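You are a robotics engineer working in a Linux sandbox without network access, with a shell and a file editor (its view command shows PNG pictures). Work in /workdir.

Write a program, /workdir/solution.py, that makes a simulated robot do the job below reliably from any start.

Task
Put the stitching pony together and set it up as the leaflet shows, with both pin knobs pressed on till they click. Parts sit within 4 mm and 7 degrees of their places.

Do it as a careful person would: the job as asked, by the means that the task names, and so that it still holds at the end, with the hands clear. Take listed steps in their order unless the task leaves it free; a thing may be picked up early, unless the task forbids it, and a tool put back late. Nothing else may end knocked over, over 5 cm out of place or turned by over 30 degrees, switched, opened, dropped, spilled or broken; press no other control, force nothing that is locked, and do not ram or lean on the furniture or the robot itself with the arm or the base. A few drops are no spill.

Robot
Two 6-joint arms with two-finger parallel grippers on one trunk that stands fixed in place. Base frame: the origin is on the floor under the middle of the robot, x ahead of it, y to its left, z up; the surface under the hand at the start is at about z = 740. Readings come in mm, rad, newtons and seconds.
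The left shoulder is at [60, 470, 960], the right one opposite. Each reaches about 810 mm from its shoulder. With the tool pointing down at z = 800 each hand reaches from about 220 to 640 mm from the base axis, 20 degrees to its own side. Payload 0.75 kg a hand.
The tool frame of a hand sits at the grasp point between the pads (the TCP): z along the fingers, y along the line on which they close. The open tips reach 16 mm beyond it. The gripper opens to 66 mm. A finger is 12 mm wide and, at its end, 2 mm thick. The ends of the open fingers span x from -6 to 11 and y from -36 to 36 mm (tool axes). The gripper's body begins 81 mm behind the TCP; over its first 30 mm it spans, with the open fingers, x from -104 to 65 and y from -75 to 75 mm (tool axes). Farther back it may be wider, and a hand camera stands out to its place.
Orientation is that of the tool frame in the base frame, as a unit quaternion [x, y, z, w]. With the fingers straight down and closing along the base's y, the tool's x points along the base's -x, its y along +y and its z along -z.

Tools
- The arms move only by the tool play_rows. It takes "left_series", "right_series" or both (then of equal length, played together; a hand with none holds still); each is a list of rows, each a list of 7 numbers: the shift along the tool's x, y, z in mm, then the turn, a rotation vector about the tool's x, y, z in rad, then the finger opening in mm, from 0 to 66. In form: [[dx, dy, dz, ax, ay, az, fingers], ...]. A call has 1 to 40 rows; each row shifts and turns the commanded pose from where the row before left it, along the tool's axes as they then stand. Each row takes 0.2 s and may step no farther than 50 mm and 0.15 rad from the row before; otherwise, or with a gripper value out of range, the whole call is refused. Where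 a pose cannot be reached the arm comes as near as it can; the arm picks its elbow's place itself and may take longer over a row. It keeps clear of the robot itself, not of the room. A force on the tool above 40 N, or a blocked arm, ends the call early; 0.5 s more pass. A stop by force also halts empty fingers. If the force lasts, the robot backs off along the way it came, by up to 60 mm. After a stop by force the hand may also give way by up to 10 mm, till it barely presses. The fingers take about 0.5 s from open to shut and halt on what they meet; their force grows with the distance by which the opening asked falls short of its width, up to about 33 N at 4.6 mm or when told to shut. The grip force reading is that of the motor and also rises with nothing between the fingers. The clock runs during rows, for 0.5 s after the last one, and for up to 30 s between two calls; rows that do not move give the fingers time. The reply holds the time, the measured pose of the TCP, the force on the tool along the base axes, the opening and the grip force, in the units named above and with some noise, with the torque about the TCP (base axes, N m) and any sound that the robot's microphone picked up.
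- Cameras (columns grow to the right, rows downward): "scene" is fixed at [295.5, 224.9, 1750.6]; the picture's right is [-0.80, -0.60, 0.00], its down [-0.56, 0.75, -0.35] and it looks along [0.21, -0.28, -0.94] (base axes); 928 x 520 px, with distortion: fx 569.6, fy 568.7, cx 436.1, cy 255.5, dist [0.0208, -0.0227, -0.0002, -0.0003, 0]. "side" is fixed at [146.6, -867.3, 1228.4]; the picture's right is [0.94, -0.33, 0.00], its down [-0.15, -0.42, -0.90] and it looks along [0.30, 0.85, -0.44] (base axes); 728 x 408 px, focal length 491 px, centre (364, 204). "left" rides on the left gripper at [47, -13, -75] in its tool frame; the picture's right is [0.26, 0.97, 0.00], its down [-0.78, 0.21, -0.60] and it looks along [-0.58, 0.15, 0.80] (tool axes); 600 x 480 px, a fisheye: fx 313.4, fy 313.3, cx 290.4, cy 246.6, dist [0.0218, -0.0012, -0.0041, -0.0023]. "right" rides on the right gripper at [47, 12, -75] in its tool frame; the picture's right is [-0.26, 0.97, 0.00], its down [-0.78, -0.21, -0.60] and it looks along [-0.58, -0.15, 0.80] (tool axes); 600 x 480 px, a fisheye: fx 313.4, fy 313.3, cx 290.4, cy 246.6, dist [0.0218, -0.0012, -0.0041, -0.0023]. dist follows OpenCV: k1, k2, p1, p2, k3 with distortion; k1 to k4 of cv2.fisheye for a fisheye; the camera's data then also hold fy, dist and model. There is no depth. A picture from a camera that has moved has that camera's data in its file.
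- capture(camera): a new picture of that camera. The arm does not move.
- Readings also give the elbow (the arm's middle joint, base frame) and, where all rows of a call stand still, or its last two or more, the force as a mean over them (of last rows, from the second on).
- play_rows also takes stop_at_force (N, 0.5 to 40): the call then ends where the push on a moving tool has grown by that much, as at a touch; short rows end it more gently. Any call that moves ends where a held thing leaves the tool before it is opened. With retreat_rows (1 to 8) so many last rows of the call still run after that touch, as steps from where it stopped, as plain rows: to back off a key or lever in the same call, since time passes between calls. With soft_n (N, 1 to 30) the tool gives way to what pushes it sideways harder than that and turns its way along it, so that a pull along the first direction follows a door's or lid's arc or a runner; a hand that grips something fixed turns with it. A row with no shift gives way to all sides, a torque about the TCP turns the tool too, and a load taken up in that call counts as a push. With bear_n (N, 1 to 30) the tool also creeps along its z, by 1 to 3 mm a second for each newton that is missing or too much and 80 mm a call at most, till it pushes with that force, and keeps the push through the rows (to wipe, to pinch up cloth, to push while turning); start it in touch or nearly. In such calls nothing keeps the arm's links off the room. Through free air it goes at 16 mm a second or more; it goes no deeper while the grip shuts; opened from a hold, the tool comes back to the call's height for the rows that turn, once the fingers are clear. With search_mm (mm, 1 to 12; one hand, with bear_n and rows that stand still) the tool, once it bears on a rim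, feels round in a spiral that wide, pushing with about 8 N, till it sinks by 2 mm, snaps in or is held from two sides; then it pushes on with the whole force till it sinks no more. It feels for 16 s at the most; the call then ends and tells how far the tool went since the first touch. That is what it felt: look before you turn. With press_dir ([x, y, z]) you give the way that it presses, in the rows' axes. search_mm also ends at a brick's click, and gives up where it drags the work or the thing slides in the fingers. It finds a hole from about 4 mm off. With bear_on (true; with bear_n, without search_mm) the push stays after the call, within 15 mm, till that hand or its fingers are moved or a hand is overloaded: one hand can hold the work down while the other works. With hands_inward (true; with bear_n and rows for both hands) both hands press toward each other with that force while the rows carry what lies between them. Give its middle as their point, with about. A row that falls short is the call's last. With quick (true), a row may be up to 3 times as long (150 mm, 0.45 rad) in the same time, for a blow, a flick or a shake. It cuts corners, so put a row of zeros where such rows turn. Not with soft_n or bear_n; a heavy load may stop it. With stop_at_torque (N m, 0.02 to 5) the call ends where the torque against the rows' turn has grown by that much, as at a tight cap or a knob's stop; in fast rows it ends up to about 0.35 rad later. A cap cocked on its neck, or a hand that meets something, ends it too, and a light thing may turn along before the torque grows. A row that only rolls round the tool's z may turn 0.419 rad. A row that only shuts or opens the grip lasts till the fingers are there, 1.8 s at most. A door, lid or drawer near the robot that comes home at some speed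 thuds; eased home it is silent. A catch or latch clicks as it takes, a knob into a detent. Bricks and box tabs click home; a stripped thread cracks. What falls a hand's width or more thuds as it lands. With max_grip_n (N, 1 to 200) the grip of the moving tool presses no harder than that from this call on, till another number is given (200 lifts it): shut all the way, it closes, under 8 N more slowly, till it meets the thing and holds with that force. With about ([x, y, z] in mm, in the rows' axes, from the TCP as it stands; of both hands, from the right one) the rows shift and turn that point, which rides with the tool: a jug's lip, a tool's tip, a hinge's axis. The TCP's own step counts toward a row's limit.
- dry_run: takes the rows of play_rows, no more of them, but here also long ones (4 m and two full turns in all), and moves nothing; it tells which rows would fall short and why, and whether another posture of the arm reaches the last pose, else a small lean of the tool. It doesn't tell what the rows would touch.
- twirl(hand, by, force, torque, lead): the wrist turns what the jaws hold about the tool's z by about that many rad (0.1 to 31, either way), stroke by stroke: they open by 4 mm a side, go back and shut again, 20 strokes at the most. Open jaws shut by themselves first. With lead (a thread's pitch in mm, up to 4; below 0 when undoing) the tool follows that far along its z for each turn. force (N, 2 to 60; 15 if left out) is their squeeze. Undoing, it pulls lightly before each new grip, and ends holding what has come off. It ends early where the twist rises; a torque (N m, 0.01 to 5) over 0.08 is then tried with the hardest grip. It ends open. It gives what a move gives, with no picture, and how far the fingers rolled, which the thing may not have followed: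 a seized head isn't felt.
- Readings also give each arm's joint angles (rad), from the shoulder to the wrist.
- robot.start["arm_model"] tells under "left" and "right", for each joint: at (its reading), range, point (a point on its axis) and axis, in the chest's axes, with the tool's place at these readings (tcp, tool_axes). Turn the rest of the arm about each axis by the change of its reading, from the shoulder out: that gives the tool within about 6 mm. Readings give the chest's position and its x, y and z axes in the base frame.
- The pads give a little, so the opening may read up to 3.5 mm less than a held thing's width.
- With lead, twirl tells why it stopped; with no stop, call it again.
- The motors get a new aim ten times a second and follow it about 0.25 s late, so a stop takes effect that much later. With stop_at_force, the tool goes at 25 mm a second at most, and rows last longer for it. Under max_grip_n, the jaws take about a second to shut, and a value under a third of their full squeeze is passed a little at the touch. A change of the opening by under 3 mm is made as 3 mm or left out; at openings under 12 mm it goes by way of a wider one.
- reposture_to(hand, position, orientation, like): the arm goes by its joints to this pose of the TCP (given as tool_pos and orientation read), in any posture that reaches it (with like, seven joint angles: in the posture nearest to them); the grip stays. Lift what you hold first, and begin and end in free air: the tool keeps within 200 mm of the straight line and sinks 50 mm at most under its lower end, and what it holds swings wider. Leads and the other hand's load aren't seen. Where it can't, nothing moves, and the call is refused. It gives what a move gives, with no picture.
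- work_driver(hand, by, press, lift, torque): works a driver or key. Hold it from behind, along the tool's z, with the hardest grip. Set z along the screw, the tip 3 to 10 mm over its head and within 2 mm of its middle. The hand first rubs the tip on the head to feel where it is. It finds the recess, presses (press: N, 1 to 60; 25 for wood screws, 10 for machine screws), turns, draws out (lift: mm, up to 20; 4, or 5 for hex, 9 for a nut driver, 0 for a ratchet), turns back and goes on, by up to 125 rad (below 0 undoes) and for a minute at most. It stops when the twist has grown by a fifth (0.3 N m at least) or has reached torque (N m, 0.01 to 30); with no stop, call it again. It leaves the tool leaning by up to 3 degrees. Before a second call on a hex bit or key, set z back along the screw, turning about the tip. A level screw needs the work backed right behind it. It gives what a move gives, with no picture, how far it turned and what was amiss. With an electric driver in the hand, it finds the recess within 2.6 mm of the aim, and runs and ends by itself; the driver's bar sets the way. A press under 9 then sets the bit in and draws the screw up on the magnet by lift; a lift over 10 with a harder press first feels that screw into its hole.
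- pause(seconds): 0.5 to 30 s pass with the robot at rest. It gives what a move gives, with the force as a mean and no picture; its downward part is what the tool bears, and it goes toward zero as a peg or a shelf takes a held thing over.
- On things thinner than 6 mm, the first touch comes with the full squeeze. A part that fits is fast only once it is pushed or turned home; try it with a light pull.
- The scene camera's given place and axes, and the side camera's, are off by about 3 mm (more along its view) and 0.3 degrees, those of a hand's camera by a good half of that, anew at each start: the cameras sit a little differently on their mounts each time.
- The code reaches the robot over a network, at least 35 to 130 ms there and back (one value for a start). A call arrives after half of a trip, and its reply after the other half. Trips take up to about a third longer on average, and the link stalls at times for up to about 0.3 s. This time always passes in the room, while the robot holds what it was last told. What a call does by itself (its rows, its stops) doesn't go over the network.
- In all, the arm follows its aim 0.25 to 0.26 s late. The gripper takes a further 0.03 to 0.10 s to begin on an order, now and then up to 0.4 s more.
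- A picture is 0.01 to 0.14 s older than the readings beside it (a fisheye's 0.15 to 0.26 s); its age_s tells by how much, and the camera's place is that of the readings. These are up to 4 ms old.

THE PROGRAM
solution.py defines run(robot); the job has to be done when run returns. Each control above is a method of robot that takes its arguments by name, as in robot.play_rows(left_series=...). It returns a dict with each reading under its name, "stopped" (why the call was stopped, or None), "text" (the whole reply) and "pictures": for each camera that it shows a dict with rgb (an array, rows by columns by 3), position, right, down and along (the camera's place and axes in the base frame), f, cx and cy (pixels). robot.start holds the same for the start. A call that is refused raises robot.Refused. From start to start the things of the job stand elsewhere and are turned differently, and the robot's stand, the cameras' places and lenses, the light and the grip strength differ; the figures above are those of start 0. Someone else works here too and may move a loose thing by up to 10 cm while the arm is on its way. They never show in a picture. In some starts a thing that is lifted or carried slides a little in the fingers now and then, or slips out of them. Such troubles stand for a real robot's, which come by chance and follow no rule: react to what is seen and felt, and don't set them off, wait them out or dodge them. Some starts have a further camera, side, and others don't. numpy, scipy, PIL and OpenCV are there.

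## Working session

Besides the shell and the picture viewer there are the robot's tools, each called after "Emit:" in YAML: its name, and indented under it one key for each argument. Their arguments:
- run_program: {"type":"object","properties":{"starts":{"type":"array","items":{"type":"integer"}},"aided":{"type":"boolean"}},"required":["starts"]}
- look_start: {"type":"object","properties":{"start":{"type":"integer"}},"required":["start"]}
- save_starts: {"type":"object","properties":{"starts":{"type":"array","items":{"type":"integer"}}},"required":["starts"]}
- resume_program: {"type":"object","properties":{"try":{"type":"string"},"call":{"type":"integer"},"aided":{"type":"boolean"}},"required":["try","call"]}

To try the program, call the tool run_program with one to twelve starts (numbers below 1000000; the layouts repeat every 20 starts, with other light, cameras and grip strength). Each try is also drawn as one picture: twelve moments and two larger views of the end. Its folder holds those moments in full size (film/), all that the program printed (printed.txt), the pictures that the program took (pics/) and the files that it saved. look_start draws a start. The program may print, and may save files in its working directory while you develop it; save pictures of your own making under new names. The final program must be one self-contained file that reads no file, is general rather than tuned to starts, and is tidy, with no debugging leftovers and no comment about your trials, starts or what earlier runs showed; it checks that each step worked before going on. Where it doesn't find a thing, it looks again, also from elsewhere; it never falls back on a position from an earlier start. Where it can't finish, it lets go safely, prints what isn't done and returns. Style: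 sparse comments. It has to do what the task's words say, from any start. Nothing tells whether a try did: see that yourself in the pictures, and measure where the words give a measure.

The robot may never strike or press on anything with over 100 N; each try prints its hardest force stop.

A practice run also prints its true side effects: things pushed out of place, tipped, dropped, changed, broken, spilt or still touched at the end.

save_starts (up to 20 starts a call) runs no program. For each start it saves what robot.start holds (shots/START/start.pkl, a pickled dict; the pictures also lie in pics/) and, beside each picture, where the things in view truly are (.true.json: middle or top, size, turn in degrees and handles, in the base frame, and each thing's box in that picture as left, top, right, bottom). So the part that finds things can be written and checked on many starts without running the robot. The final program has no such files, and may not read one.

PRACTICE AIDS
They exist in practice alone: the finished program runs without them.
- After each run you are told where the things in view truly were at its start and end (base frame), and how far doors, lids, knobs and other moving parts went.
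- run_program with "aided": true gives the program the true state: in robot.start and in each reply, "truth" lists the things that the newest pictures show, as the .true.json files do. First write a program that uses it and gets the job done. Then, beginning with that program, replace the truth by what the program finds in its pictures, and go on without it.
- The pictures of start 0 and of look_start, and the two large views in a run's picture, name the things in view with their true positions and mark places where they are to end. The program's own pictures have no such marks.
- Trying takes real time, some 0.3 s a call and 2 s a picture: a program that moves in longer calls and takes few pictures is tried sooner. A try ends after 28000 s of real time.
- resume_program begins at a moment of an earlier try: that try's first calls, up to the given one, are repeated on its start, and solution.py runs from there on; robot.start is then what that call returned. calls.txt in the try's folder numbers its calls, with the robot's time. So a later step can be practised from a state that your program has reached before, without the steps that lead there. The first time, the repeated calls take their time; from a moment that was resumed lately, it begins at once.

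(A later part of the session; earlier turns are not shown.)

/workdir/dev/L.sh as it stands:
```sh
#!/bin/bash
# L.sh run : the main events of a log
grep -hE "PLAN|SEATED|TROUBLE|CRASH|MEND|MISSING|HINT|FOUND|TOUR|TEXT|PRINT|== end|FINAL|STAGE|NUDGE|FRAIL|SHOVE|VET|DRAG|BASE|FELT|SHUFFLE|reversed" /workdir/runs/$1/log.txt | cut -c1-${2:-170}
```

Emit:
run_program:
  starts: [35,36,37,38,39,40,42,30]

```text
start 35: the program ran to its end; ended at 1540 s after 1209 calls; force stops 0; side effects: none; picture: runs/032_start35/film.png
truly, at the start (base frame, mm): stitching pony base middle [554.0, -9.0, 761.0], turned 88.0 degrees; spacer block middle [451.0, 86.0, 781.0], turned 168.0 degrees; pony jaw middle [427.0, 231.0, 767.0], turned 180.0 degrees; leather jaw cover middle [519.0, -229.0, 751.0], turned 66.0 degrees; pony jaw middle [468.0, 286.0, 754.0], turned -170.0 degrees; leather jaw cover middle [453.0, -40.0, 751.0], turned 175.0 degrees; draw bar middle [352.0, -312.0, 747.0], turned 70.0 degrees; leather washer middle [311.0, -89.0, 757.0], turned 9.0 degrees; wedge middle [436.0, -314.0, 768.0], turned -94.0 degrees; reel pin middle [368.0, 115.0, 785.0], turned -84.0 degrees; thread reel middle [377.0, -154.0, 764.0], turned -19.0 degrees; reel pin middle [373.0, 69.0, 785.0], turned -84.0 degrees; thread reel middle [751.0, -304.0, 764.0], turned 157.0 degrees; needle case middle [302.0, 182.0, 771.0], turned -159.0 degrees; beeswax block middle [509.0, -306.0, 752.0], turned -46.0 degrees; pin knob middle [647.0, -156.0, 749.0], turned -9.0 degrees
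truly, at the end (base frame, mm): stitching pony base middle [555.0, -9.0, 761.0], turned 88.0 degrees; spacer block middle [554.0, -9.0, 811.0], turned 88.0 degrees; pony jaw middle [555.0, 9.0, 838.0], turned 88.0 degrees; leather jaw cover middle [555.0, 1.0, 913.0], turned 88.0 degrees; pony jaw middle [554.0, -26.0, 838.0], turned -92.0 degrees; leather jaw cover middle [554.0, -18.0, 913.0], turned -92.0 degrees; draw bar middle [554.0, -8.0, 817.0], turned 88.0 degrees; leather washer middle [552.0, -47.0, 817.0], turned 88.0 degrees; wedge middle [552.0, -62.0, 822.0], turned -92.0 degrees; thread reel middle [579.0, -137.0, 788.0], turned 0.0 degrees; thread reel middle [522.0, -135.0, 788.0], turned -167.0 degrees; needle case middle [532.0, 118.0, 780.0], turned 104.0 degrees; beeswax block middle [585.0, 116.0, 769.0], turned -92.0 degrees; pin knob middle [578.0, -137.0, 825.0], turned -21.0 degrees; pin knob middle [522.0, -136.0, 825.0], turned 172.0 degrees; green mailer left front ear middle [351.0, -589.0, 741.0], turned to -0.0 degrees (shut 90.0, open 0.0)
truly, parts that move: green mailer left front ear turns from 90 (shut) to 0 (open) degrees: -0 at the start, -0 to -0 on the way, -0 at the end; green mailer left wall top turns from 90 (shut) to 0 (open) degrees: 0 at the start, 0 to 0 on the way, 0 at the end

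start 36: the program ran to its end; ended at 1871 s after 1416 calls; force stops 0; side effects: none; picture: runs/032_start36/film.png
truly, at the start (base frame, mm): stitching pony base middle [592.0, 54.0, 761.0], turned -91.0 degrees; spacer block middle [359.0, 312.0, 762.0], turned -114.0 degrees; pony jaw middle [318.0, 223.0, 754.0], turned -102.0 degrees; leather jaw cover middle [417.0, -58.0, 751.0], turned -120.0 degrees; pony jaw middle [573.0, 433.0, 749.0], turned -94.0 degrees; leather jaw cover middle [482.0, -225.0, 751.0], turned 101.0 degrees; draw bar middle [335.0, -89.0, 747.0], turned 75.0 degrees; leather washer middle [491.0, -22.0, 757.0], turned 96.0 degrees; wedge middle [498.0, -166.0, 768.0], turned -82.0 degrees; reel pin middle [396.0, 194.0, 785.0], turned -89.0 degrees; thread reel middle [554.0, -189.0, 764.0], turned 90.0 degrees; reel pin middle [396.0, 148.0, 785.0], turned -89.0 degrees; thread reel middle [443.0, -166.0, 764.0], turned -32.0 degrees; needle case middle [496.0, 188.0, 771.0], turned -4.0 degrees; beeswax block middle [333.0, -239.0, 752.0], turned -60.0 degrees; pin knob middle [469.0, 137.0, 749.0], turned -141.0 degrees
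truly, at the end (base frame, mm): stitching pony base middle [593.0, 53.0, 761.0], turned -92.0 degrees; spacer block middle [594.0, 53.0, 811.0], turned 88.0 degrees; pony jaw middle [593.0, 35.0, 838.0], turned -92.0 degrees; leather jaw cover middle [593.0, 63.0, 913.0], turned -92.0 degrees; pony jaw middle [594.0, 71.0, 838.0], turned 88.0 degrees; leather jaw cover middle [593.0, 43.0, 913.0], turned 88.0 degrees; draw bar middle [593.0, 52.0, 817.0], turned -91.0 degrees; leather washer middle [594.0, 91.0, 817.0], turned 89.0 degrees; wedge middle [594.0, 106.0, 822.0], turned 91.0 degrees; thread reel middle [568.0, 182.0, 788.0], turned -62.0 degrees; thread reel middle [625.0, 179.0, 788.0], turned -40.0 degrees; needle case middle [617.0, -74.0, 780.0], turned -178.0 degrees; beeswax block middle [564.0, -72.0, 769.0], turned 88.0 degrees; pin knob middle [569.0, 182.0, 825.0], turned -22.0 degrees; pin knob middle [625.0, 180.0, 825.0], turned -3.0 degrees; green mailer left front ear middle [351.0, -489.0, 741.0], turned to -0.0 degrees (shut 90.0, open 0.0)
truly, parts that move: green mailer left front ear turns from 90 (shut) to 0 (open) degrees: -0 at the start, -0 to -0 on the way, -0 at the end

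start 37: the program ran to its end; ended at 2302 s after 1582 calls; force stops 0; side effects: none; picture: runs/032_start37/film.png
truly, at the start (base frame, mm): stitching pony base middle [601.0, 87.0, 761.0], turned -88.0 degrees; spacer block middle [740.0, 359.0, 781.0], turned 40.0 degrees; pony jaw middle [497.0, 381.0, 754.0], turned 155.0 degrees; leather jaw cover middle [399.0, -243.0, 751.0], turned 7.0 degrees; pony jaw middle [634.0, 380.0, 824.0], turned 95.0 degrees; leather jaw cover middle [760.0, -293.0, 751.0], turned 167.0 degrees; draw bar middle [412.0, -89.0, 747.0], turned -85.0 degrees; leather washer middle [358.0, 87.0, 757.0], turned -117.0 degrees; wedge middle [508.0, -173.0, 768.0], turned 32.0 degrees; reel pin middle [456.0, 215.0, 785.0], turned -77.0 degrees; thread reel middle [490.0, -96.0, 764.0], turned -168.0 degrees; reel pin middle [466.0, 170.0, 785.0], turned -77.0 degrees; thread reel middle [622.0, -237.0, 764.0], turned 145.0 degrees; needle case middle [486.0, -5.0, 771.0], turned -88.0 degrees; beeswax block middle [638.0, -318.0, 752.0], turned -66.0 degrees; pin knob middle [455.0, -266.0, 749.0], turned -173.0 degrees
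truly, at the end (base frame, mm): stitching pony base middle [599.0, 89.0, 761.0], turned -94.0 degrees; spacer block middle [599.0, 89.0, 811.0], turned 87.0 degrees; pony jaw middle [598.0, 71.0, 838.0], turned -93.0 degrees; leather jaw cover middle [598.0, 79.0, 913.0], turned 87.0 degrees; pony jaw middle [600.0, 107.0, 838.0], turned 87.0 degrees; leather jaw cover middle [600.0, 99.0, 913.0], turned 87.0 degrees; draw bar middle [599.0, 88.0, 817.0], turned -92.0 degrees; leather washer middle [601.0, 128.0, 817.0], turned 87.0 degrees; wedge middle [601.0, 143.0, 822.0], turned -90.0 degrees; thread reel middle [579.0, 219.0, 788.0], turned -178.0 degrees; thread reel middle [634.0, 215.0, 788.0], turned 164.0 degrees; needle case middle [617.0, -39.0, 780.0], turned -44.0 degrees; beeswax block middle [565.0, -34.0, 769.0], turned -94.0 degrees; pin knob middle [579.0, 219.0, 825.0], turned 28.0 degrees; pin knob middle [635.0, 215.0, 825.0], turned -164.0 degrees; green mailer left front ear middle [401.0, -489.0, 741.0], turned to -0.0 degrees (shut 90.0, open 0.0)
truly, parts that move: green mailer front wall turns from 90 (shut) to 0 (open) degrees: 0 at the start, 0 to 0 on the way, 0 at the end; green mailer left front ear turns from 90 (shut) to 0 (open) degrees: -0 at the start, -0 to -0 on the way, -0 at the end

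start 38: the program ran to its end; ended at 3724 s after 2333 calls; force stops 1, the hardest at 43 N; side effects: pony rack tall was pushed out of place; picture: runs/032_start38/film.png
truly, at the start (base frame, mm): stitching pony base middle [485.0, 5.0, 761.0], turned -90.0 degrees; spacer block middle [302.0, 229.0, 781.0], turned 65.0 degrees; pony jaw middle [581.0, 142.0, 762.0], turned 39.0 degrees; leather jaw cover middle [481.0, -186.0, 751.0], turned -90.0 degrees; pony jaw middle [481.0, 269.0, 766.0], turned 118.0 degrees; leather jaw cover middle [672.0, -286.0, 751.0], turned 130.0 degrees; draw bar middle [315.0, -159.0, 747.0], turned -83.0 degrees; leather washer middle [397.0, -92.0, 757.0], turned -1.0 degrees; wedge middle [382.0, -165.0, 768.0], turned 176.0 degrees; reel pin middle [323.0, 145.0, 785.0], turned -89.0 degrees; thread reel middle [524.0, -253.0, 764.0], turned 116.0 degrees; reel pin middle [324.0, 99.0, 785.0], turned -89.0 degrees; thread reel middle [392.0, 6.0, 764.0], turned 98.0 degrees; needle case middle [603.0, -148.0, 771.0], turned 68.0 degrees; beeswax block middle [592.0, -21.0, 752.0], turned 0.0 degrees; pin knob middle [607.0, -68.0, 749.0], turned 66.0 degrees
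truly, at the end (base frame, mm): stitching pony base middle [392.0, -36.0, 761.0], turned -67.0 degrees; spacer block middle [392.0, -36.0, 811.0], turned -67.0 degrees; pony jaw middle [399.0, -53.0, 838.0], turned -67.0 degrees; leather jaw cover middle [389.0, -27.0, 913.0], turned 113.0 degrees; pony jaw middle [385.0, -20.0, 838.0], turned 113.0 degrees; leather jaw cover middle [396.0, -46.0, 913.0], turned 113.0 degrees; draw bar middle [393.0, -38.0, 817.0], turned -68.0 degrees; leather washer middle [378.0, -1.0, 817.0], turned 113.0 degrees; wedge middle [373.0, 13.0, 822.0], turned -66.0 degrees; thread reel middle [316.0, 71.0, 788.0], turned -137.0 degrees; thread reel middle [368.0, 92.0, 788.0], turned -42.0 degrees; needle case middle [541.0, -224.0, 771.0], turned 97.0 degrees; beeswax block middle [580.0, -306.0, 752.0], turned 69.0 degrees; pin knob middle [367.0, 93.0, 825.0], turned 26.0 degrees; pin knob middle [316.0, 70.0, 825.0], turned 147.0 degrees; green mailer left front ear middle [301.0, -539.0, 741.0], turned to -0.0 degrees (shut 90.0, open 0.0)
truly, parts that move: green mailer left front ear turns from 90 (shut) to 0 (open) degrees: -0 at the start, -0 to -0 on the way, -0 at the end

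start 39: the program ran to its end; ended at 1582 s after 1209 calls; force stops 0; side effects: none; picture: runs/032_start39/film.png
truly, at the start (base frame, mm): stitching pony base middle [488.0, 68.0, 761.0], turned -90.0 degrees; spacer block middle [460.0, 452.0, 755.0], turned 60.0 degrees; pony jaw middle [464.0, 323.0, 831.0], turned -95.0 degrees; leather jaw cover middle [389.0, -131.0, 751.0], turned -91.0 degrees; pony jaw middle [642.0, 249.0, 802.0], turned -170.0 degrees; leather jaw cover middle [505.0, -172.0, 751.0], turned -56.0 degrees; draw bar middle [305.0, -74.0, 747.0], turned 86.0 degrees; leather washer middle [285.0, 264.0, 757.0], turned 65.0 degrees; wedge middle [278.0, 338.0, 768.0], turned 106.0 degrees; reel pin middle [322.0, 203.0, 785.0], turned -88.0 degrees; thread reel middle [567.0, -331.0, 764.0], turned -11.0 degrees; reel pin middle [323.0, 157.0, 785.0], turned -88.0 degrees; thread reel middle [689.0, -170.0, 764.0], turned -66.0 degrees; needle case middle [617.0, 160.0, 771.0], turned 17.0 degrees; beeswax block middle [599.0, -124.0, 752.0], turned 133.0 degrees; pin knob middle [379.0, -47.0, 749.0], turned 37.0 degrees
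truly, at the end (base frame, mm): stitching pony base middle [491.0, 70.0, 761.0], turned -89.0 degrees; spacer block middle [491.0, 70.0, 811.0], turned -89.0 degrees; pony jaw middle [492.0, 52.0, 838.0], turned -89.0 degrees; leather jaw cover middle [492.0, 60.0, 913.0], turned -89.0 degrees; pony jaw middle [491.0, 88.0, 838.0], turned 91.0 degrees; leather jaw cover middle [491.0, 79.0, 913.0], turned -89.0 degrees; draw bar middle [492.0, 68.0, 817.0], turned -89.0 degrees; leather washer middle [491.0, 108.0, 817.0], turned 92.0 degrees; wedge middle [491.0, 123.0, 822.0], turned 92.0 degrees; thread reel middle [460.0, 196.0, 788.0], turned -64.0 degrees; thread reel middle [516.0, 198.0, 788.0], turned 150.0 degrees; needle case middle [522.0, -55.0, 780.0], turned 19.0 degrees; beeswax block middle [469.0, -57.0, 769.0], turned 93.0 degrees; pin knob middle [460.0, 197.0, 825.0], turned -22.0 degrees; pin knob middle [516.0, 199.0, 825.0], turned -179.0 degrees; green mailer left front ear middle [301.0, -489.0, 741.0], turned to -0.0 degrees (shut 90.0, open 0.0)
truly, parts that move: green mailer left inner wall turns from 90 (shut) to 0 (open) degrees: 0 at the start, 0 to 0 on the way, 0 at the end; green mailer left front ear turns from 90 (shut) to 0 (open) degrees: -0 at the start, -0 to -0 on the way, -0 at the end

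start 40: the program ran to its end; ended at 1978 s after 1462 calls; force stops 0; side effects: none; picture: runs/032_start40/film.png
truly, at the start (base frame, mm): stitching pony base middle [535.0, -45.0, 761.0], turned -90.0 degrees; spacer block middle [531.0, 134.0, 777.0], turned -90.0 degrees; pony jaw middle [659.0, 63.0, 754.0], turned 113.0 degrees; leather jaw cover middle [644.0, -184.0, 751.0], turned -26.0 degrees; pony jaw middle [428.0, 203.0, 768.0], turned 91.0 degrees; leather jaw cover middle [663.0, -300.0, 751.0], turned -127.0 degrees; draw bar middle [362.0, -249.0, 747.0], turned -92.0 degrees; leather washer middle [600.0, -258.0, 757.0], turned -99.0 degrees; wedge middle [435.0, 63.0, 750.0], turned 66.0 degrees; reel pin middle [358.0, 89.0, 785.0], turned -97.0 degrees; thread reel middle [345.0, -429.0, 764.0], turned 180.0 degrees; reel pin middle [353.0, 44.0, 785.0], turned -97.0 degrees; thread reel middle [553.0, -346.0, 764.0], turned 63.0 degrees; needle case middle [411.0, -133.0, 771.0], turned 128.0 degrees; beeswax block middle [437.0, -196.0, 752.0], turned 84.0 degrees; pin knob middle [300.0, -152.0, 749.0], turned -7.0 degrees
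truly, at the end (base frame, mm): stitching pony base middle [536.0, -46.0, 761.0], turned -90.0 degrees; spacer block middle [536.0, -46.0, 811.0], turned -90.0 degrees; pony jaw middle [536.0, -64.0, 838.0], turned -90.0 degrees; leather jaw cover middle [536.0, -36.0, 913.0], turned -90.0 degrees; pony jaw middle [537.0, -28.0, 838.0], turned 90.0 degrees; leather jaw cover middle [536.0, -56.0, 913.0], turned -90.0 degrees; draw bar middle [536.0, -47.0, 817.0], turned -92.0 degrees; leather washer middle [538.0, -8.0, 817.0], turned 90.0 degrees; wedge middle [538.0, 7.0, 822.0], turned -90.0 degrees; thread reel middle [508.0, 82.0, 788.0], turned -106.0 degrees; reel pin middle [565.0, 82.0, 787.0], turned 37.0 degrees; thread reel middle [565.0, 82.0, 788.0], turned -159.0 degrees; needle case middle [563.0, -172.0, 780.0], turned -129.0 degrees; beeswax block middle [510.0, -172.0, 769.0], turned -91.0 degrees; pin knob middle [565.0, 82.0, 825.0], turned 76.0 degrees; pin knob middle [508.0, 82.0, 825.0], turned -162.0 degrees

start 42: the program ran to its end; ended at 1740 s after 1272 calls; force stops 0; side effects: none; picture: runs/032_start42/film.png
truly, at the start (base frame, mm): stitching pony base middle [542.0, 8.0, 761.0], turned -89.0 degrees; spacer block middle [549.0, 401.0, 755.0], turned -166.0 degrees; pony jaw middle [361.0, 327.0, 754.0], turned 113.0 degrees; leather jaw cover middle [582.0, -357.0, 751.0], turned -42.0 degrees; pony jaw middle [690.0, 343.0, 754.0], turned -1.0 degrees; leather jaw cover middle [662.0, -198.0, 751.0], turned 93.0 degrees; draw bar middle [362.0, -133.0, 747.0], turned -94.0 degrees; leather washer middle [312.0, 55.0, 757.0], turned 134.0 degrees; wedge middle [350.0, -10.0, 768.0], turned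 -4.0 degrees; reel pin middle [380.0, 212.0, 785.0], turned -90.0 degrees; thread reel middle [442.0, -204.0, 764.0], turned 96.0 degrees; reel pin middle [380.0, 166.0, 785.0], turned -90.0 degrees; thread reel middle [568.0, -231.0, 764.0], turned -111.0 degrees; needle case middle [292.0, -132.0, 771.0], turned -150.0 degrees; beeswax block middle [311.0, -55.0, 752.0], turned -86.0 degrees; pin knob middle [443.0, 53.0, 749.0], turned 149.0 degrees
truly, at the end (base frame, mm): stitching pony base middle [544.0, 8.0, 761.0], turned -89.0 degrees; spacer block middle [544.0, 8.0, 811.0], turned -89.0 degrees; pony jaw middle [544.0, 26.0, 838.0], turned 91.0 degrees; leather jaw cover middle [544.0, -1.0, 913.0], turned 91.0 degrees; pony jaw middle [544.0, -10.0, 838.0], turned -89.0 degrees; leather jaw cover middle [544.0, 18.0, 913.0], turned 91.0 degrees; draw bar middle [544.0, 7.0, 817.0], turned -90.0 degrees; leather washer middle [544.0, 47.0, 817.0], turned 91.0 degrees; wedge middle [544.0, 62.0, 822.0], turned -89.0 degrees; thread reel middle [513.0, 136.0, 788.0], turned -92.0 degrees; thread reel middle [568.0, 137.0, 788.0], turned 70.0 degrees; needle case middle [574.0, -117.0, 780.0], turned -27.0 degrees; beeswax block middle [520.0, -118.0, 769.0], turned 92.0 degrees; pin knob middle [513.0, 136.0, 825.0], turned 62.0 degrees; pin knob middle [569.0, 137.0, 825.0], turned -104.0 degrees; green mailer left front ear middle [351.0, -489.0, 741.0], turned to -0.0 degrees (shut 90.0, open 0.0)
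truly, parts that move: green mailer front wall turns from 90 (shut) to 0 (open) degrees: 0 at the start, 0 to 0 on the way, 0 at the end; green mailer left front ear turns from 90 (shut) to 0 (open) degrees: -0 at the start, -0 to -0 on the way, -0 at the end

start 30: the program ran to its end; ended at 2123 s after 1468 calls; force stops 0; side effects: none; picture: runs/032_start30/film.png
truly, at the start (base frame, mm): stitching pony base middle [600.0, 55.0, 761.0], turned 84.0 degrees; spacer block middle [362.0, 341.0, 781.0], turned 69.0 degrees; pony jaw middle [765.0, 346.0, 754.0], turned 65.0 degrees; leather jaw cover middle [599.0, -157.0, 751.0], turned -3.0 degrees; pony jaw middle [543.0, 394.0, 749.0], turned -168.0 degrees; leather jaw cover middle [323.0, -174.0, 751.0], turned 170.0 degrees; draw bar middle [384.0, -183.0, 747.0], turned -88.0 degrees; leather washer middle [472.0, 180.0, 757.0], turned -1.0 degrees; wedge middle [467.0, -244.0, 768.0], turned -51.0 degrees; reel pin middle [372.0, 252.0, 785.0], turned -93.0 degrees; thread reel middle [637.0, -279.0, 764.0], turned -158.0 degrees; reel pin middle [370.0, 206.0, 785.0], turned -93.0 degrees; thread reel middle [456.0, -66.0, 764.0], turned -113.0 degrees; needle case middle [351.0, -59.0, 771.0], turned 120.0 degrees; beeswax block middle [394.0, 15.0, 752.0], turned -36.0 degrees; pin knob middle [500.0, -201.0, 749.0], turned -76.0 degrees
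truly, at the end (base frame, mm): stitching pony base middle [566.0, 57.0, 761.0], turned 86.0 degrees; spacer block middle [566.0, 57.0, 811.0], turned -94.0 degrees; pony jaw middle [565.0, 39.0, 838.0], turned -94.0 degrees; leather jaw cover middle [566.0, 67.0, 913.0], turned -95.0 degrees; pony jaw middle [567.0, 75.0, 838.0], turned 86.0 degrees; leather jaw cover middle [566.0, 48.0, 913.0], turned 85.0 degrees; draw bar middle [566.0, 59.0, 817.0], turned 87.0 degrees; leather washer middle [564.0, 19.0, 817.0], turned 86.0 degrees; wedge middle [563.0, 4.0, 822.0], turned -94.0 degrees; thread reel middle [585.0, -73.0, 788.0], turned -106.0 degrees; thread reel middle [529.0, -68.0, 788.0], turned -45.0 degrees; needle case middle [549.0, 185.0, 780.0], turned 48.0 degrees; beeswax block middle [601.0, 181.0, 769.0], turned -94.0 degrees; pin knob middle [529.0, -68.0, 825.0], turned 79.0 degrees; pin knob middle [584.0, -73.0, 825.0], turned -116.0 degrees; green mailer left front ear middle [351.0, -489.0, 741.0], turned to -0.0 degrees (shut 90.0, open 0.0)
truly, parts that move: green mailer left front ear turns from 90 (shut) to 0 (open) degrees: -0 at the start, -0 to -0 on the way, -0 at the end
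```

```bash
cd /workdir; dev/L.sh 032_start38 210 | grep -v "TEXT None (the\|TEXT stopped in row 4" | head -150
```

```text
34/16   BASE [0.0 0.5 0.5 1.1 1.1 0.6 2.3 0.5 0.0 0.0 0.0 0.0 0.8 0.8 0.0 0.8]
34/16   VET beeswax [587.1 -21.9 751.7] inf inf
34/16   FRAIL beeswax False inf
34/16   FRAIL beeswax True 4.80
34/16   SHUFFLE beeswax False
71/27   VET knob [602.9 -68.5 749.0] 1.48 inf
71/27 STAGE knob (right left) 11.98 [352.2 -68.9 740.0]
103/38 PLAN spacer (left) 4.04 grasp [-3.9 0.0 49.6] [0.4 0.0 -0.9] 43.80 0
156/54   SEATED spacer True [0.1 0.5 0.9] [-0.7 -0.2 0.1 -0.2 0.3 -0.8]
158/56 PLAN jaw (left) 5.01 grasp [-1.9 0.0 135.6] [0.9 0.0 -0.5] 43.80 0
197/68   FELT jaw 0.12 [-1.0 -3.3 0.0]
211/72   SEATED jaw True [-0.3 0.9 0.8] [0.2 1.5 -0.3 0.4 -0.1 0.6]
213/74 PLAN jaw (left left) 12.91 grasp [0.0 16.1 84.9] [0.0 -0.9 -0.5] 16.00 0
250/86   FELT jaw 17.90 [-1.9 -11.5 0.0]
279/94   SEATED jaw True [1.0 1.0 0.4] [254.3 -476.9 741.0 0.1 0.1 0.3]
281/96 PLAN jaw (left) 5.75 grasp [-1.1 0.0 109.1] [-0.5 0.0 -0.9] 43.80 0
337/112   SEATED jaw True [0.8 0.9 0.9] [1.9 -0.3 0.7 -0.0 -0.7 -0.5]
339/114 PLAN cover (right) 5.07 grasp [0.6 -0.0 28.9] [0.5 -0.0 -0.9] 50.50 0
381/126   FELT cover -40.55 [2.1 4.4 -0.0]
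386/128   TEXT None (heard: thud)
390/130   SEATED cover False [-38.4 5.5 2.9] [4.7 -4.2 -37.5 -1.9 -2.9 -0.3]
399/134 MISSING rack (0.15 0.17)
402/136 HINT rack True 0.79 [463.0 319.7 752.0]
410/139 FOUND rack True 0.78 [463.4 319.7 752.0] [-0.0 0.0 1.0]
414/141 HINT cover False 0.11 [484.6 -0.5 760.0]
421/144 TOUR cover 0.14
450/158 FOUND cover False 0.14 [484.6 -0.5 875.6] [0.0 -0.0 1.0]
450/158 PLAN cover (right right) 10.18 grasp [0.0 20.0 22.8] [0.0 -0.3 -1.0] 18.00 0
483/169 MISSING jaw (0.00 nan)
488/171 MISSING jaw (0.00 nan)
496/175 HINT jaw True 0.61 [466.3 45.2 862.2]
503/178 TOUR jaw 0.22
532/192 FOUND jaw False 0.33 [466.3 45.2 862.2] [-0.2 0.1 1.0]
534/194 HINT jaw True 0.63 [460.8 76.7 852.9]
541/197 TOUR jaw 0.47
570/211 FOUND jaw True 0.48 [464.6 108.1 842.4] [-0.1 -0.0 1.0]
570/211 PLAN jaw (left) 4.44 grasp [11.1 0.0 128.1] [-0.5 0.0 -0.9] 43.80 0
574/214 PLAN jaw (left) 4.42 grasp [11.1 0.0 128.1] [-0.5 0.0 -0.9] 43.80 0
629/231   SEATED jaw True [10.1 3.7 0.9] [-2.6 -3.3 10.2 0.1 0.6 0.7]
636/235 MEND jaw 9.85 3.58 0.89
638/235   SHOVE jaw right 9.85 0.22
653/237   SHOVED jaw [10.1 3.7 0.4]
659/241 MEND jaw 10.35 3.62 0.34
660/241   SHOVE jaw right 10.35 0.22
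679/243   SHOVED jaw [10.2 3.7 0.4]
681/245 MISSING jaw (nan 0.21)
688/249 HINT jaw True 0.86 [511.6 59.3 784.8]
695/252 FOUND jaw True 0.58 [512.8 57.8 785.6] [-0.0 1.0 -0.0]
695/252 PLAN jaw (left) 5.15 grasp [14.3 4.2 155.6] [0.0 -0.6 -0.8] 10.70 0
711/256 TROUBLE missed the jaw
715/258 PLAN jaw (left) 5.16 grasp [14.3 0.0 159.2] [0.0 -0.7 -0.7] 10.70 0
723/263 MISSING blue reel (nan 0.00)
726/264   TEXT stopped in row 17 (left hand): the force on the tool passed its limit at 43 N (the readings are from after the stop); the commanded pose is now the measured one (stops so far: 1, the hardest at 4
727/264   TEXT None (stops so far: 1, the hardest at 43 N)
727/264 TROUBLE stopped in row 17 (left hand): the force on the tool passed its limit at 43 N (the readings are from after the stop); the commanded pose is now the measured one
728/264   TEXT None (stops so far: 1, the hardest at 43 N)
729/264   TEXT None (stops so far: 1, the hardest at 43 N)
731/266 MISSING base (0.00 0.24)
732/266   TEXT None (stops so far: 1, the hardest at 43 N)
734/268 HINT base True 0.63 [371.0 59.5 761.6]
735/268   TEXT None (stops so far: 1, the hardest at 43 N)
737/269   TEXT None (stops so far: 1, the hardest at 43 N)
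739/270   TEXT None (stops so far: 1, the hardest at 43 N)
740/270   TEXT None (stops so far: 1, the hardest at 43 N)
741/271 FOUND base True 0.60 [370.8 59.1 761.6] [0.0 0.0 1.0]
742/271   TEXT None (stops so far: 1, the hardest at 43 N)
744/273 HINT jaw True 0.90 [363.0 -67.9 777.8]
745/273   TEXT None (stops so far: 1, the hardest at 43 N)
747/274   TEXT None (stops so far: 1, the hardest at 43 N)
749/275   TEXT None (stops so far: 1, the hardest at 43 N)
750/275   TEXT None (stops so far: 1, the hardest at 43 N)
751/276 FOUND jaw True 0.76 [363.1 -67.9 777.3] [1.0 0.1 0.1]
751/276 PLAN jaw (right) 5.04 grasp [17.8 0.0 133.0] [-1.0 0.0 -0.3] 43.80 0
752/276   TEXT None (stops so far: 1, the hardest at 43 N)
753/276   TEXT None (stops so far: 1, the hardest at 43 N)
755/277   TEXT None (stops so far: 1, the hardest at 43 N)
757/278   TEXT None (stops so far: 1, the hardest at 43 N)
758/278   TEXT None (stops so far: 1, the hardest at 43 N)
760/279   TEXT None (stops so far: 1, the hardest at 43 N)
761/279   TEXT None (stops so far: 1, the hardest at 43 N)
762/279   TEXT None (stops so far: 1, the hardest at 43 N)
763/279   TEXT None (stops so far: 1, the hardest at 43 N)
764/279   TEXT None (stops so far: 1, the hardest at 43 N)
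765/279   TEXT None (stops so far: 1, the hardest at 43 N)
766/279   TEXT None (stops so far: 1, the hardest at 43 N)
767/279   TEXT None (stops so far: 1, the hardest at 43 N)
769/280   TEXT None (stops so far: 1, the hardest at 43 N)
771/281   TEXT None (stops so far: 1, the hardest at 43 N)
772/281   TEXT None (stops so far: 1, the hardest at 43 N)
773/281   TEXT None (stops so far: 1, the hardest at 43 N)
775/282   TEXT None (stops so far: 1, the hardest at 43 N)
777/283   TEXT None (stops so far: 1, the hardest at 43 N)
779/284   TEXT None (stops so far: 1, the hardest at 43 N)
782/286   TEXT None (stops so far: 1, the hardest at 43 N)
783/286   TEXT None (stops so far: 1, the hardest at 43 N)
786/288   TEXT None (stops so far: 1, the hardest at 43 N)
787/288   TEXT None (stops so far: 1, the hardest at 43 N)
788/288   TEXT None (stops so far: 1, the hardest at 43 N)
789/288   TEXT None (stops so far: 1, the hardest at 43 N)
790/288   TEXT None (stops so far: 1, the hardest at 43 N)
791/288   TEXT None (stops so far: 1, the hardest at 43 N)
792/288   TEXT None (stops so far: 1, the hardest at 43 N)
794/288   TEXT None (stops so far: 1, the hardest at 43 N)
794/288   FELT jaw 47.36 [-1.7 14.0 0.0]
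795/288   TEXT None (stops so far: 1, the hardest at 43 N)
798/290   TEXT None (stops so far: 1, the hardest at 43 N)
799/290   TEXT None (stops so far: 1, the hardest at 43 N)
802/292   TEXT None (stops so far: 1, the hardest at 43 N)
803/292   TEXT None (stops so far: 1, the hardest at 43 N)
804/292   TEXT None (stops so far: 1, the hardest at 43 N)
805/292   TEXT None (stops so far: 1, the hardest at 43 N)
806/292   TEXT None (stops so far: 1, the hardest at 43 N)
807/292   TEXT None (stops so far: 1, the hardest at 43 N)
808/292   TEXT None (stops so far: 1, the hardest at 43 N)
810/292   TEXT None (stops so far: 1, the hardest at 43 N)
810/292   FELT jaw 29.00 [-8.6 4.4 0.0]
811/292   TEXT None (stops so far: 1, the hardest at 43 N)
814/294   TEXT None (stops so far: 1, the hardest at 43 N)
815/294   TEXT None (stops so far: 1, the hardest at 43 N)
817/295   TEXT None (stops so far: 1, the hardest at 43 N)
819/296   TEXT None (stops so far: 1, the hardest at 43 N)
822/298   TEXT None (stops so far: 1, the hardest at 43 N)
823/298   TEXT None (stops so far: 1, the hardest at 43 N)
826/300   TEXT None (stops so far: 1, the hardest at 43 N)
827/300   TEXT None (stops so far: 1, the hardest at 43 N)
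828/300   TEXT None (stops so far: 1, the hardest at 43 N)
829/300   TEXT None (stops so far: 1, the hardest at 43 N)
830/300   TEXT None (stops so far: 1, the hardest at 43 N)
831/300   TEXT None (stops so far: 1, the hardest at 43 N)
832/300   TEXT None (stops so far: 1, the hardest at 43 N)
833/300   TEXT None (stops so far: 1, the hardest at 43 N)
835/300   TEXT None (stops so far: 1, the hardest at 43 N)
835/300   FELT jaw 28.12 [-1.1 8.2 -0.0]
836/300   TEXT None (stops so far: 1, the hardest at 43 N)
839/302   TEXT None (stops so far: 1, the hardest at 43 N)
840/302   TEXT None (stops so far: 1, the hardest at 43 N)
843/304   TEXT None (stops so far: 1, the hardest at 43 N)
844/304   TEXT None (stops so far: 1, the hardest at 43 N)
845/304   TEXT None (stops so far: 1, the hardest at 43 N)
846/304   TEXT None (stops so far: 1, the hardest at 43 N)
847/304   TEXT None (stops so far: 1, the hardest at 43 N)
848/304   TEXT None (stops so far: 1, the hardest at 43 N)
849/304   TEXT None (stops so far: 1, the hardest at 43 N)
850/304   TEXT None (stops so far: 1, the hardest at 43 N)
852/304   TEXT None (stops so far: 1, the hardest at 43 N)
852/304   FELT jaw 27.99 [-1.6 9.6 -0.0]
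853/304   TEXT None (stops so far: 1, the hardest at 43 N)
856/306   TEXT None (stops so far: 1, the hardest at 43 N)
857/306   TEXT None (stops so far: 1, the hardest at 43 N)
859/307   TEXT None (stops so far: 1, the hardest at 43 N)
```

View /workdir/runs/032_start38/film.png

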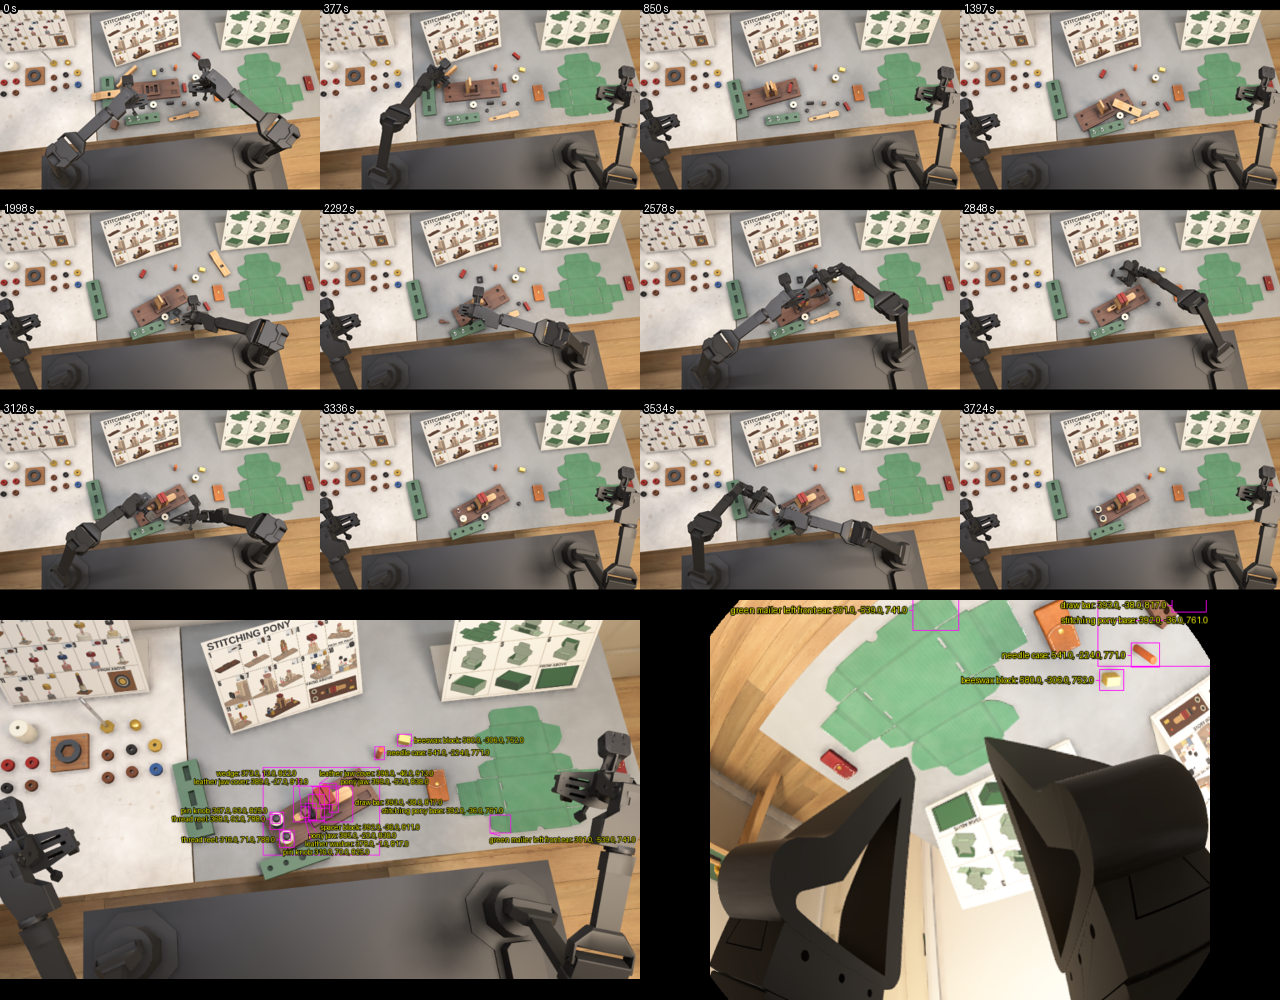

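```bash
cd /workdir; awk -F'[/ ]' '$1>=328 && $1<=415' runs/032_start38/log.txt | grep -v "settle\|travel" | cut -c1-170; cat dev/show.py
```

```text
328/108     push 9 [0.9 0.1 6.6] [3.4 -2.6 13.1]
330/109     look right base (True 0 0.87 269 0.83) [-0.0 0.0 -0.0 0.0 0.0 0.0]
330/109     look right jaw (True 0 0.76 136 0.66) [1.2 0.1 0.2 0.0 -0.7 0.0]
331/110     look left base (True 0 0.93 55 0.61) [-0.0 0.0 0.0 0.0 0.0 -0.0]
331/110     look left jaw None [0.0 0.0 0.0 0.0 0.0 0.0]
331/110   gauge 0.72 1.08 0.40
336/111     look right base (True 0 0.88 269 0.48) [0.0 0.0 -0.0 0.0 -0.0 -0.0]
336/111     look right jaw (True 0 0.67 167 0.38) [0.1 0.2 0.1 -0.1 -0.1 -0.3]
337/112     look left base (True 0 0.90 72 0.60) [-0.0 0.0 0.0 0.0 0.0 -0.0]
337/112     look left jaw (True 0 0.81 52 1.00) [0.5 0.1 -0.1 0.1 -0.3 0.0]
337/112   SEATED jaw True [0.8 0.9 0.9] [1.9 -0.3 0.7 -0.0 -0.7 -0.5]
337/112 == advance cpu 81.55 t 528.90
339/114 PLAN cover (right) 5.07 grasp [0.6 -0.0 28.9] [0.5 -0.0 -0.9] 50.50 0
342/115     look right base (False 0 0.00 184 0.00) [0.0 0.0 0.0 0.0 0.0 0.0]
342/115     look right cover (True 0 0.94 98 0.56) [-0.4 -0.1 0.0 0.1 0.1 -0.0]
344/116     look right base None [0.0 0.0 0.0 0.0 0.0 0.0]
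344/116     look right cover (True 0 0.98 118 0.72) [-0.2 0.1 -0.0 -0.0 0.0 -0.0]
347/117     look right cover (True 0 0.98 123 0.88) [0.0 0.0 0.0 -0.0 0.0 -0.0]
355/118     look right cover (True 0 0.97 93 0.91) [0.0 -0.0 -0.0 -0.0 0.0 0.0]
356/118   gripped 50.20 50.50
357/119     look right cover (True 0 0.99 68 0.82) [-0.4 0.0 -0.2 0.3 -0.0 -0.4]
358/119   draw 6.56
359/119   draw 7.09
361/120     look right cover (True 0 0.99 104 0.28) [-0.1 0.0 0.1 0.1 0.0 0.1]
361/120   lifted 50.20 [-1.7 0.1 5.5 0.2 -1.0 -0.5]
361/120 == advance cpu 84.56 t 561.20
361/120   deliver cover seat [481.2 -4.7 902.6] [0.0 0.0 1.0]
364/121     look right base (False 0 0.05 62 0.24) [0.0 0.0 0.0 0.0 0.0 0.0]
364/121     look right cover (True 0 0.95 105 0.52) [0.0 0.0 0.0 -0.1 -0.3 -0.2]
366/122     look right base (False 0 0.08 47 0.20) [0.0 0.0 0.0 0.0 0.0 0.0]
366/122     look right cover (True 0 0.95 106 0.30) [-0.0 0.0 0.0 -0.1 0.0 -0.1]
368/123     look left base (False 0 0.05 206 0.12) [0.0 0.0 0.0 0.0 0.0 0.0]
368/123     look left jaw (False 0 0.00 10 0.00) [0.0 0.0 0.0 0.0 0.0 0.0]
368/123     look left cover (True 0 0.95 72 0.80) [-0.0 0.1 -0.1 0.1 0.8 0.1]
369/124     look right base (False 0 0.09 46 0.10) [0.0 0.0 0.0 0.0 0.0 0.0]
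369/124     look right jaw (False 0 0.02 73 0.67) [0.0 0.0 0.0 0.0 0.0 0.0]
369/124     look right cover (True 0 0.94 105 0.62) [0.1 -0.0 0.0 -0.1 -0.6 -0.1]
372/125     look left base (False 0 0.05 204 0.35) [0.0 0.0 0.0 0.0 0.0 0.0]
372/125     look left jaw (False 0 0.00 20 0.00) [0.0 0.0 0.0 0.0 0.0 0.0]
372/125     look left cover (True 0 0.94 73 0.67) [-0.2 -0.1 0.1 0.0 0.6 0.1]
373/126     look right base (False 0 0.09 45 0.16) [0.0 0.0 0.0 0.0 0.0 0.0]
373/126     look right jaw (False 0 0.04 83 0.19) [0.0 0.0 0.0 0.0 0.0 0.0]
373/126     look right cover (True 0 0.94 106 0.60) [0.2 0.0 -0.1 -0.0 -0.7 -0.1]
373/126   doubt [0.7 0.4 0.4 0.4 0.6 0.6]
377/126   feed 18.57 [-0.5 -1.8 -5.9] [-4.1 -4.3 -0.2]
378/126   feed 12.57 [-0.9 -0.6 -1.5] [7.1 5.3 1.3]
379/126   feed 9.57 [-1.5 0.5 7.4] [10.6 9.8 0.4]
381/126   FELT cover -40.55 [2.1 4.4 -0.0]
383/127     look left base (False 0 0.04 166 0.49) [0.0 0.0 0.0 0.0 0.0 0.0]
383/127     look left jaw (False 0 0.00 47 0.00) [0.0 0.0 0.0 0.0 0.0 0.0]
383/127     look left cover None [0.0 0.0 0.0 0.0 0.0 0.0]
384/128     look right base (False 0 0.07 71 0.12) [0.0 0.0 0.0 0.0 0.0 0.0]
384/128     look right jaw (False 0 0.04 194 1.45) [0.0 0.0 0.0 0.0 0.0 0.0]
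384/128     look right cover (True 0 0.92 11 0.24) [0.0 0.0 -0.1 0.0 -0.2 -0.0]
384/128   gauge -40.16 4.60 2.79
386/128   TEXT None (heard: thud)
389/129     look left base (False 0 0.05 199 0.64) [0.0 0.0 0.0 0.0 0.0 0.0]
389/129     look left jaw (False 0 0.00 47 0.00) [0.0 0.0 0.0 0.0 0.0 0.0]
389/129     look left cover (False 0 0.03 72 2.03) [0.0 0.0 0.0 0.0 0.0 0.0]
390/130     look right base (False 0 0.07 73 0.06) [0.0 0.0 0.0 0.0 0.0 0.0]
390/130     look right jaw (False 0 0.18 147 1.91) [0.0 0.0 0.0 0.0 0.0 0.0]
390/130     look right cover None [0.0 0.0 0.0 0.0 0.0 0.0]
390/130   SEATED cover False [-38.4 5.5 2.9] [4.7 -4.2 -37.5 -1.9 -2.9 -0.3]
394/131     look right base (False 0 0.03 275 0.11) [0.0 0.0 0.0 0.0 0.0 0.0]
394/131     look right cover None [0.0 0.0 0.0 0.0 0.0 0.0]
397/132     look right base (False 0 0.08 219 0.20) [0.0 0.0 0.0 0.0 0.0 0.0]
397/132     look right cover (False 0 0.10 38 1.07) [0.0 0.0 0.0 0.0 0.0 0.0]
397/132 == advance cpu 89.63 t 631.70
399/134 MISSING rack (0.15 0.17)
402/136 HINT rack True 0.79 [463.0 319.7 752.0]
404/137     look left base (False 0 0.13 135 0.05) [0.0 0.0 0.0 0.0 0.0 0.0]
406/138     look left base (False 0 0.25 103 0.45) [0.0 0.0 0.0 0.0 0.0 0.0]
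410/139     look right base (False 0 0.12 190 0.08) [0.0 0.0 0.0 0.0 0.0 0.0]
410/139 FOUND rack True 0.78 [463.4 319.7 752.0] [-0.0 0.0 1.0]
414/141 HINT cover False 0.11 [484.6 -0.5 760.0]
"""show.py run n[:cx,cy,half] ... -> v/a.png"""
from sv import *
import sys
run=glob.glob('/workdir/runs/'+sys.argv[1]+'*')[0]; R=records(run); ims=[]
for a in sys.argv[2:]:
    raw=a.endswith('r'); a=a.rstrip('r'); n,_,box=a.partition(':'); n=int(n); d=R.get(n); v=View('x',picture(run,n))
    k=1. if not box else 300/int(box.split(',')[2])
    if d: v.pose,v.blockers=d['pose'],d['blockers']
    im=draw(v,d['bodies'] if d and not raw else [],k)
    if box:
        cx,cy,h=map(int,box.split(',')); x0,y0=max(int((cx-h)*k),0),max(int((cy-.8*h)*k),0); im=im[y0:y0+480,x0:x0+600].copy()
    cv2.putText(im,str(n),(5,20),0,.7,(0,255,255),2); ims.append(im)
sheet(ims,min(len(ims),3),'/workdir/v/a.png',(600,480) if len(ims)>1 else None)
```

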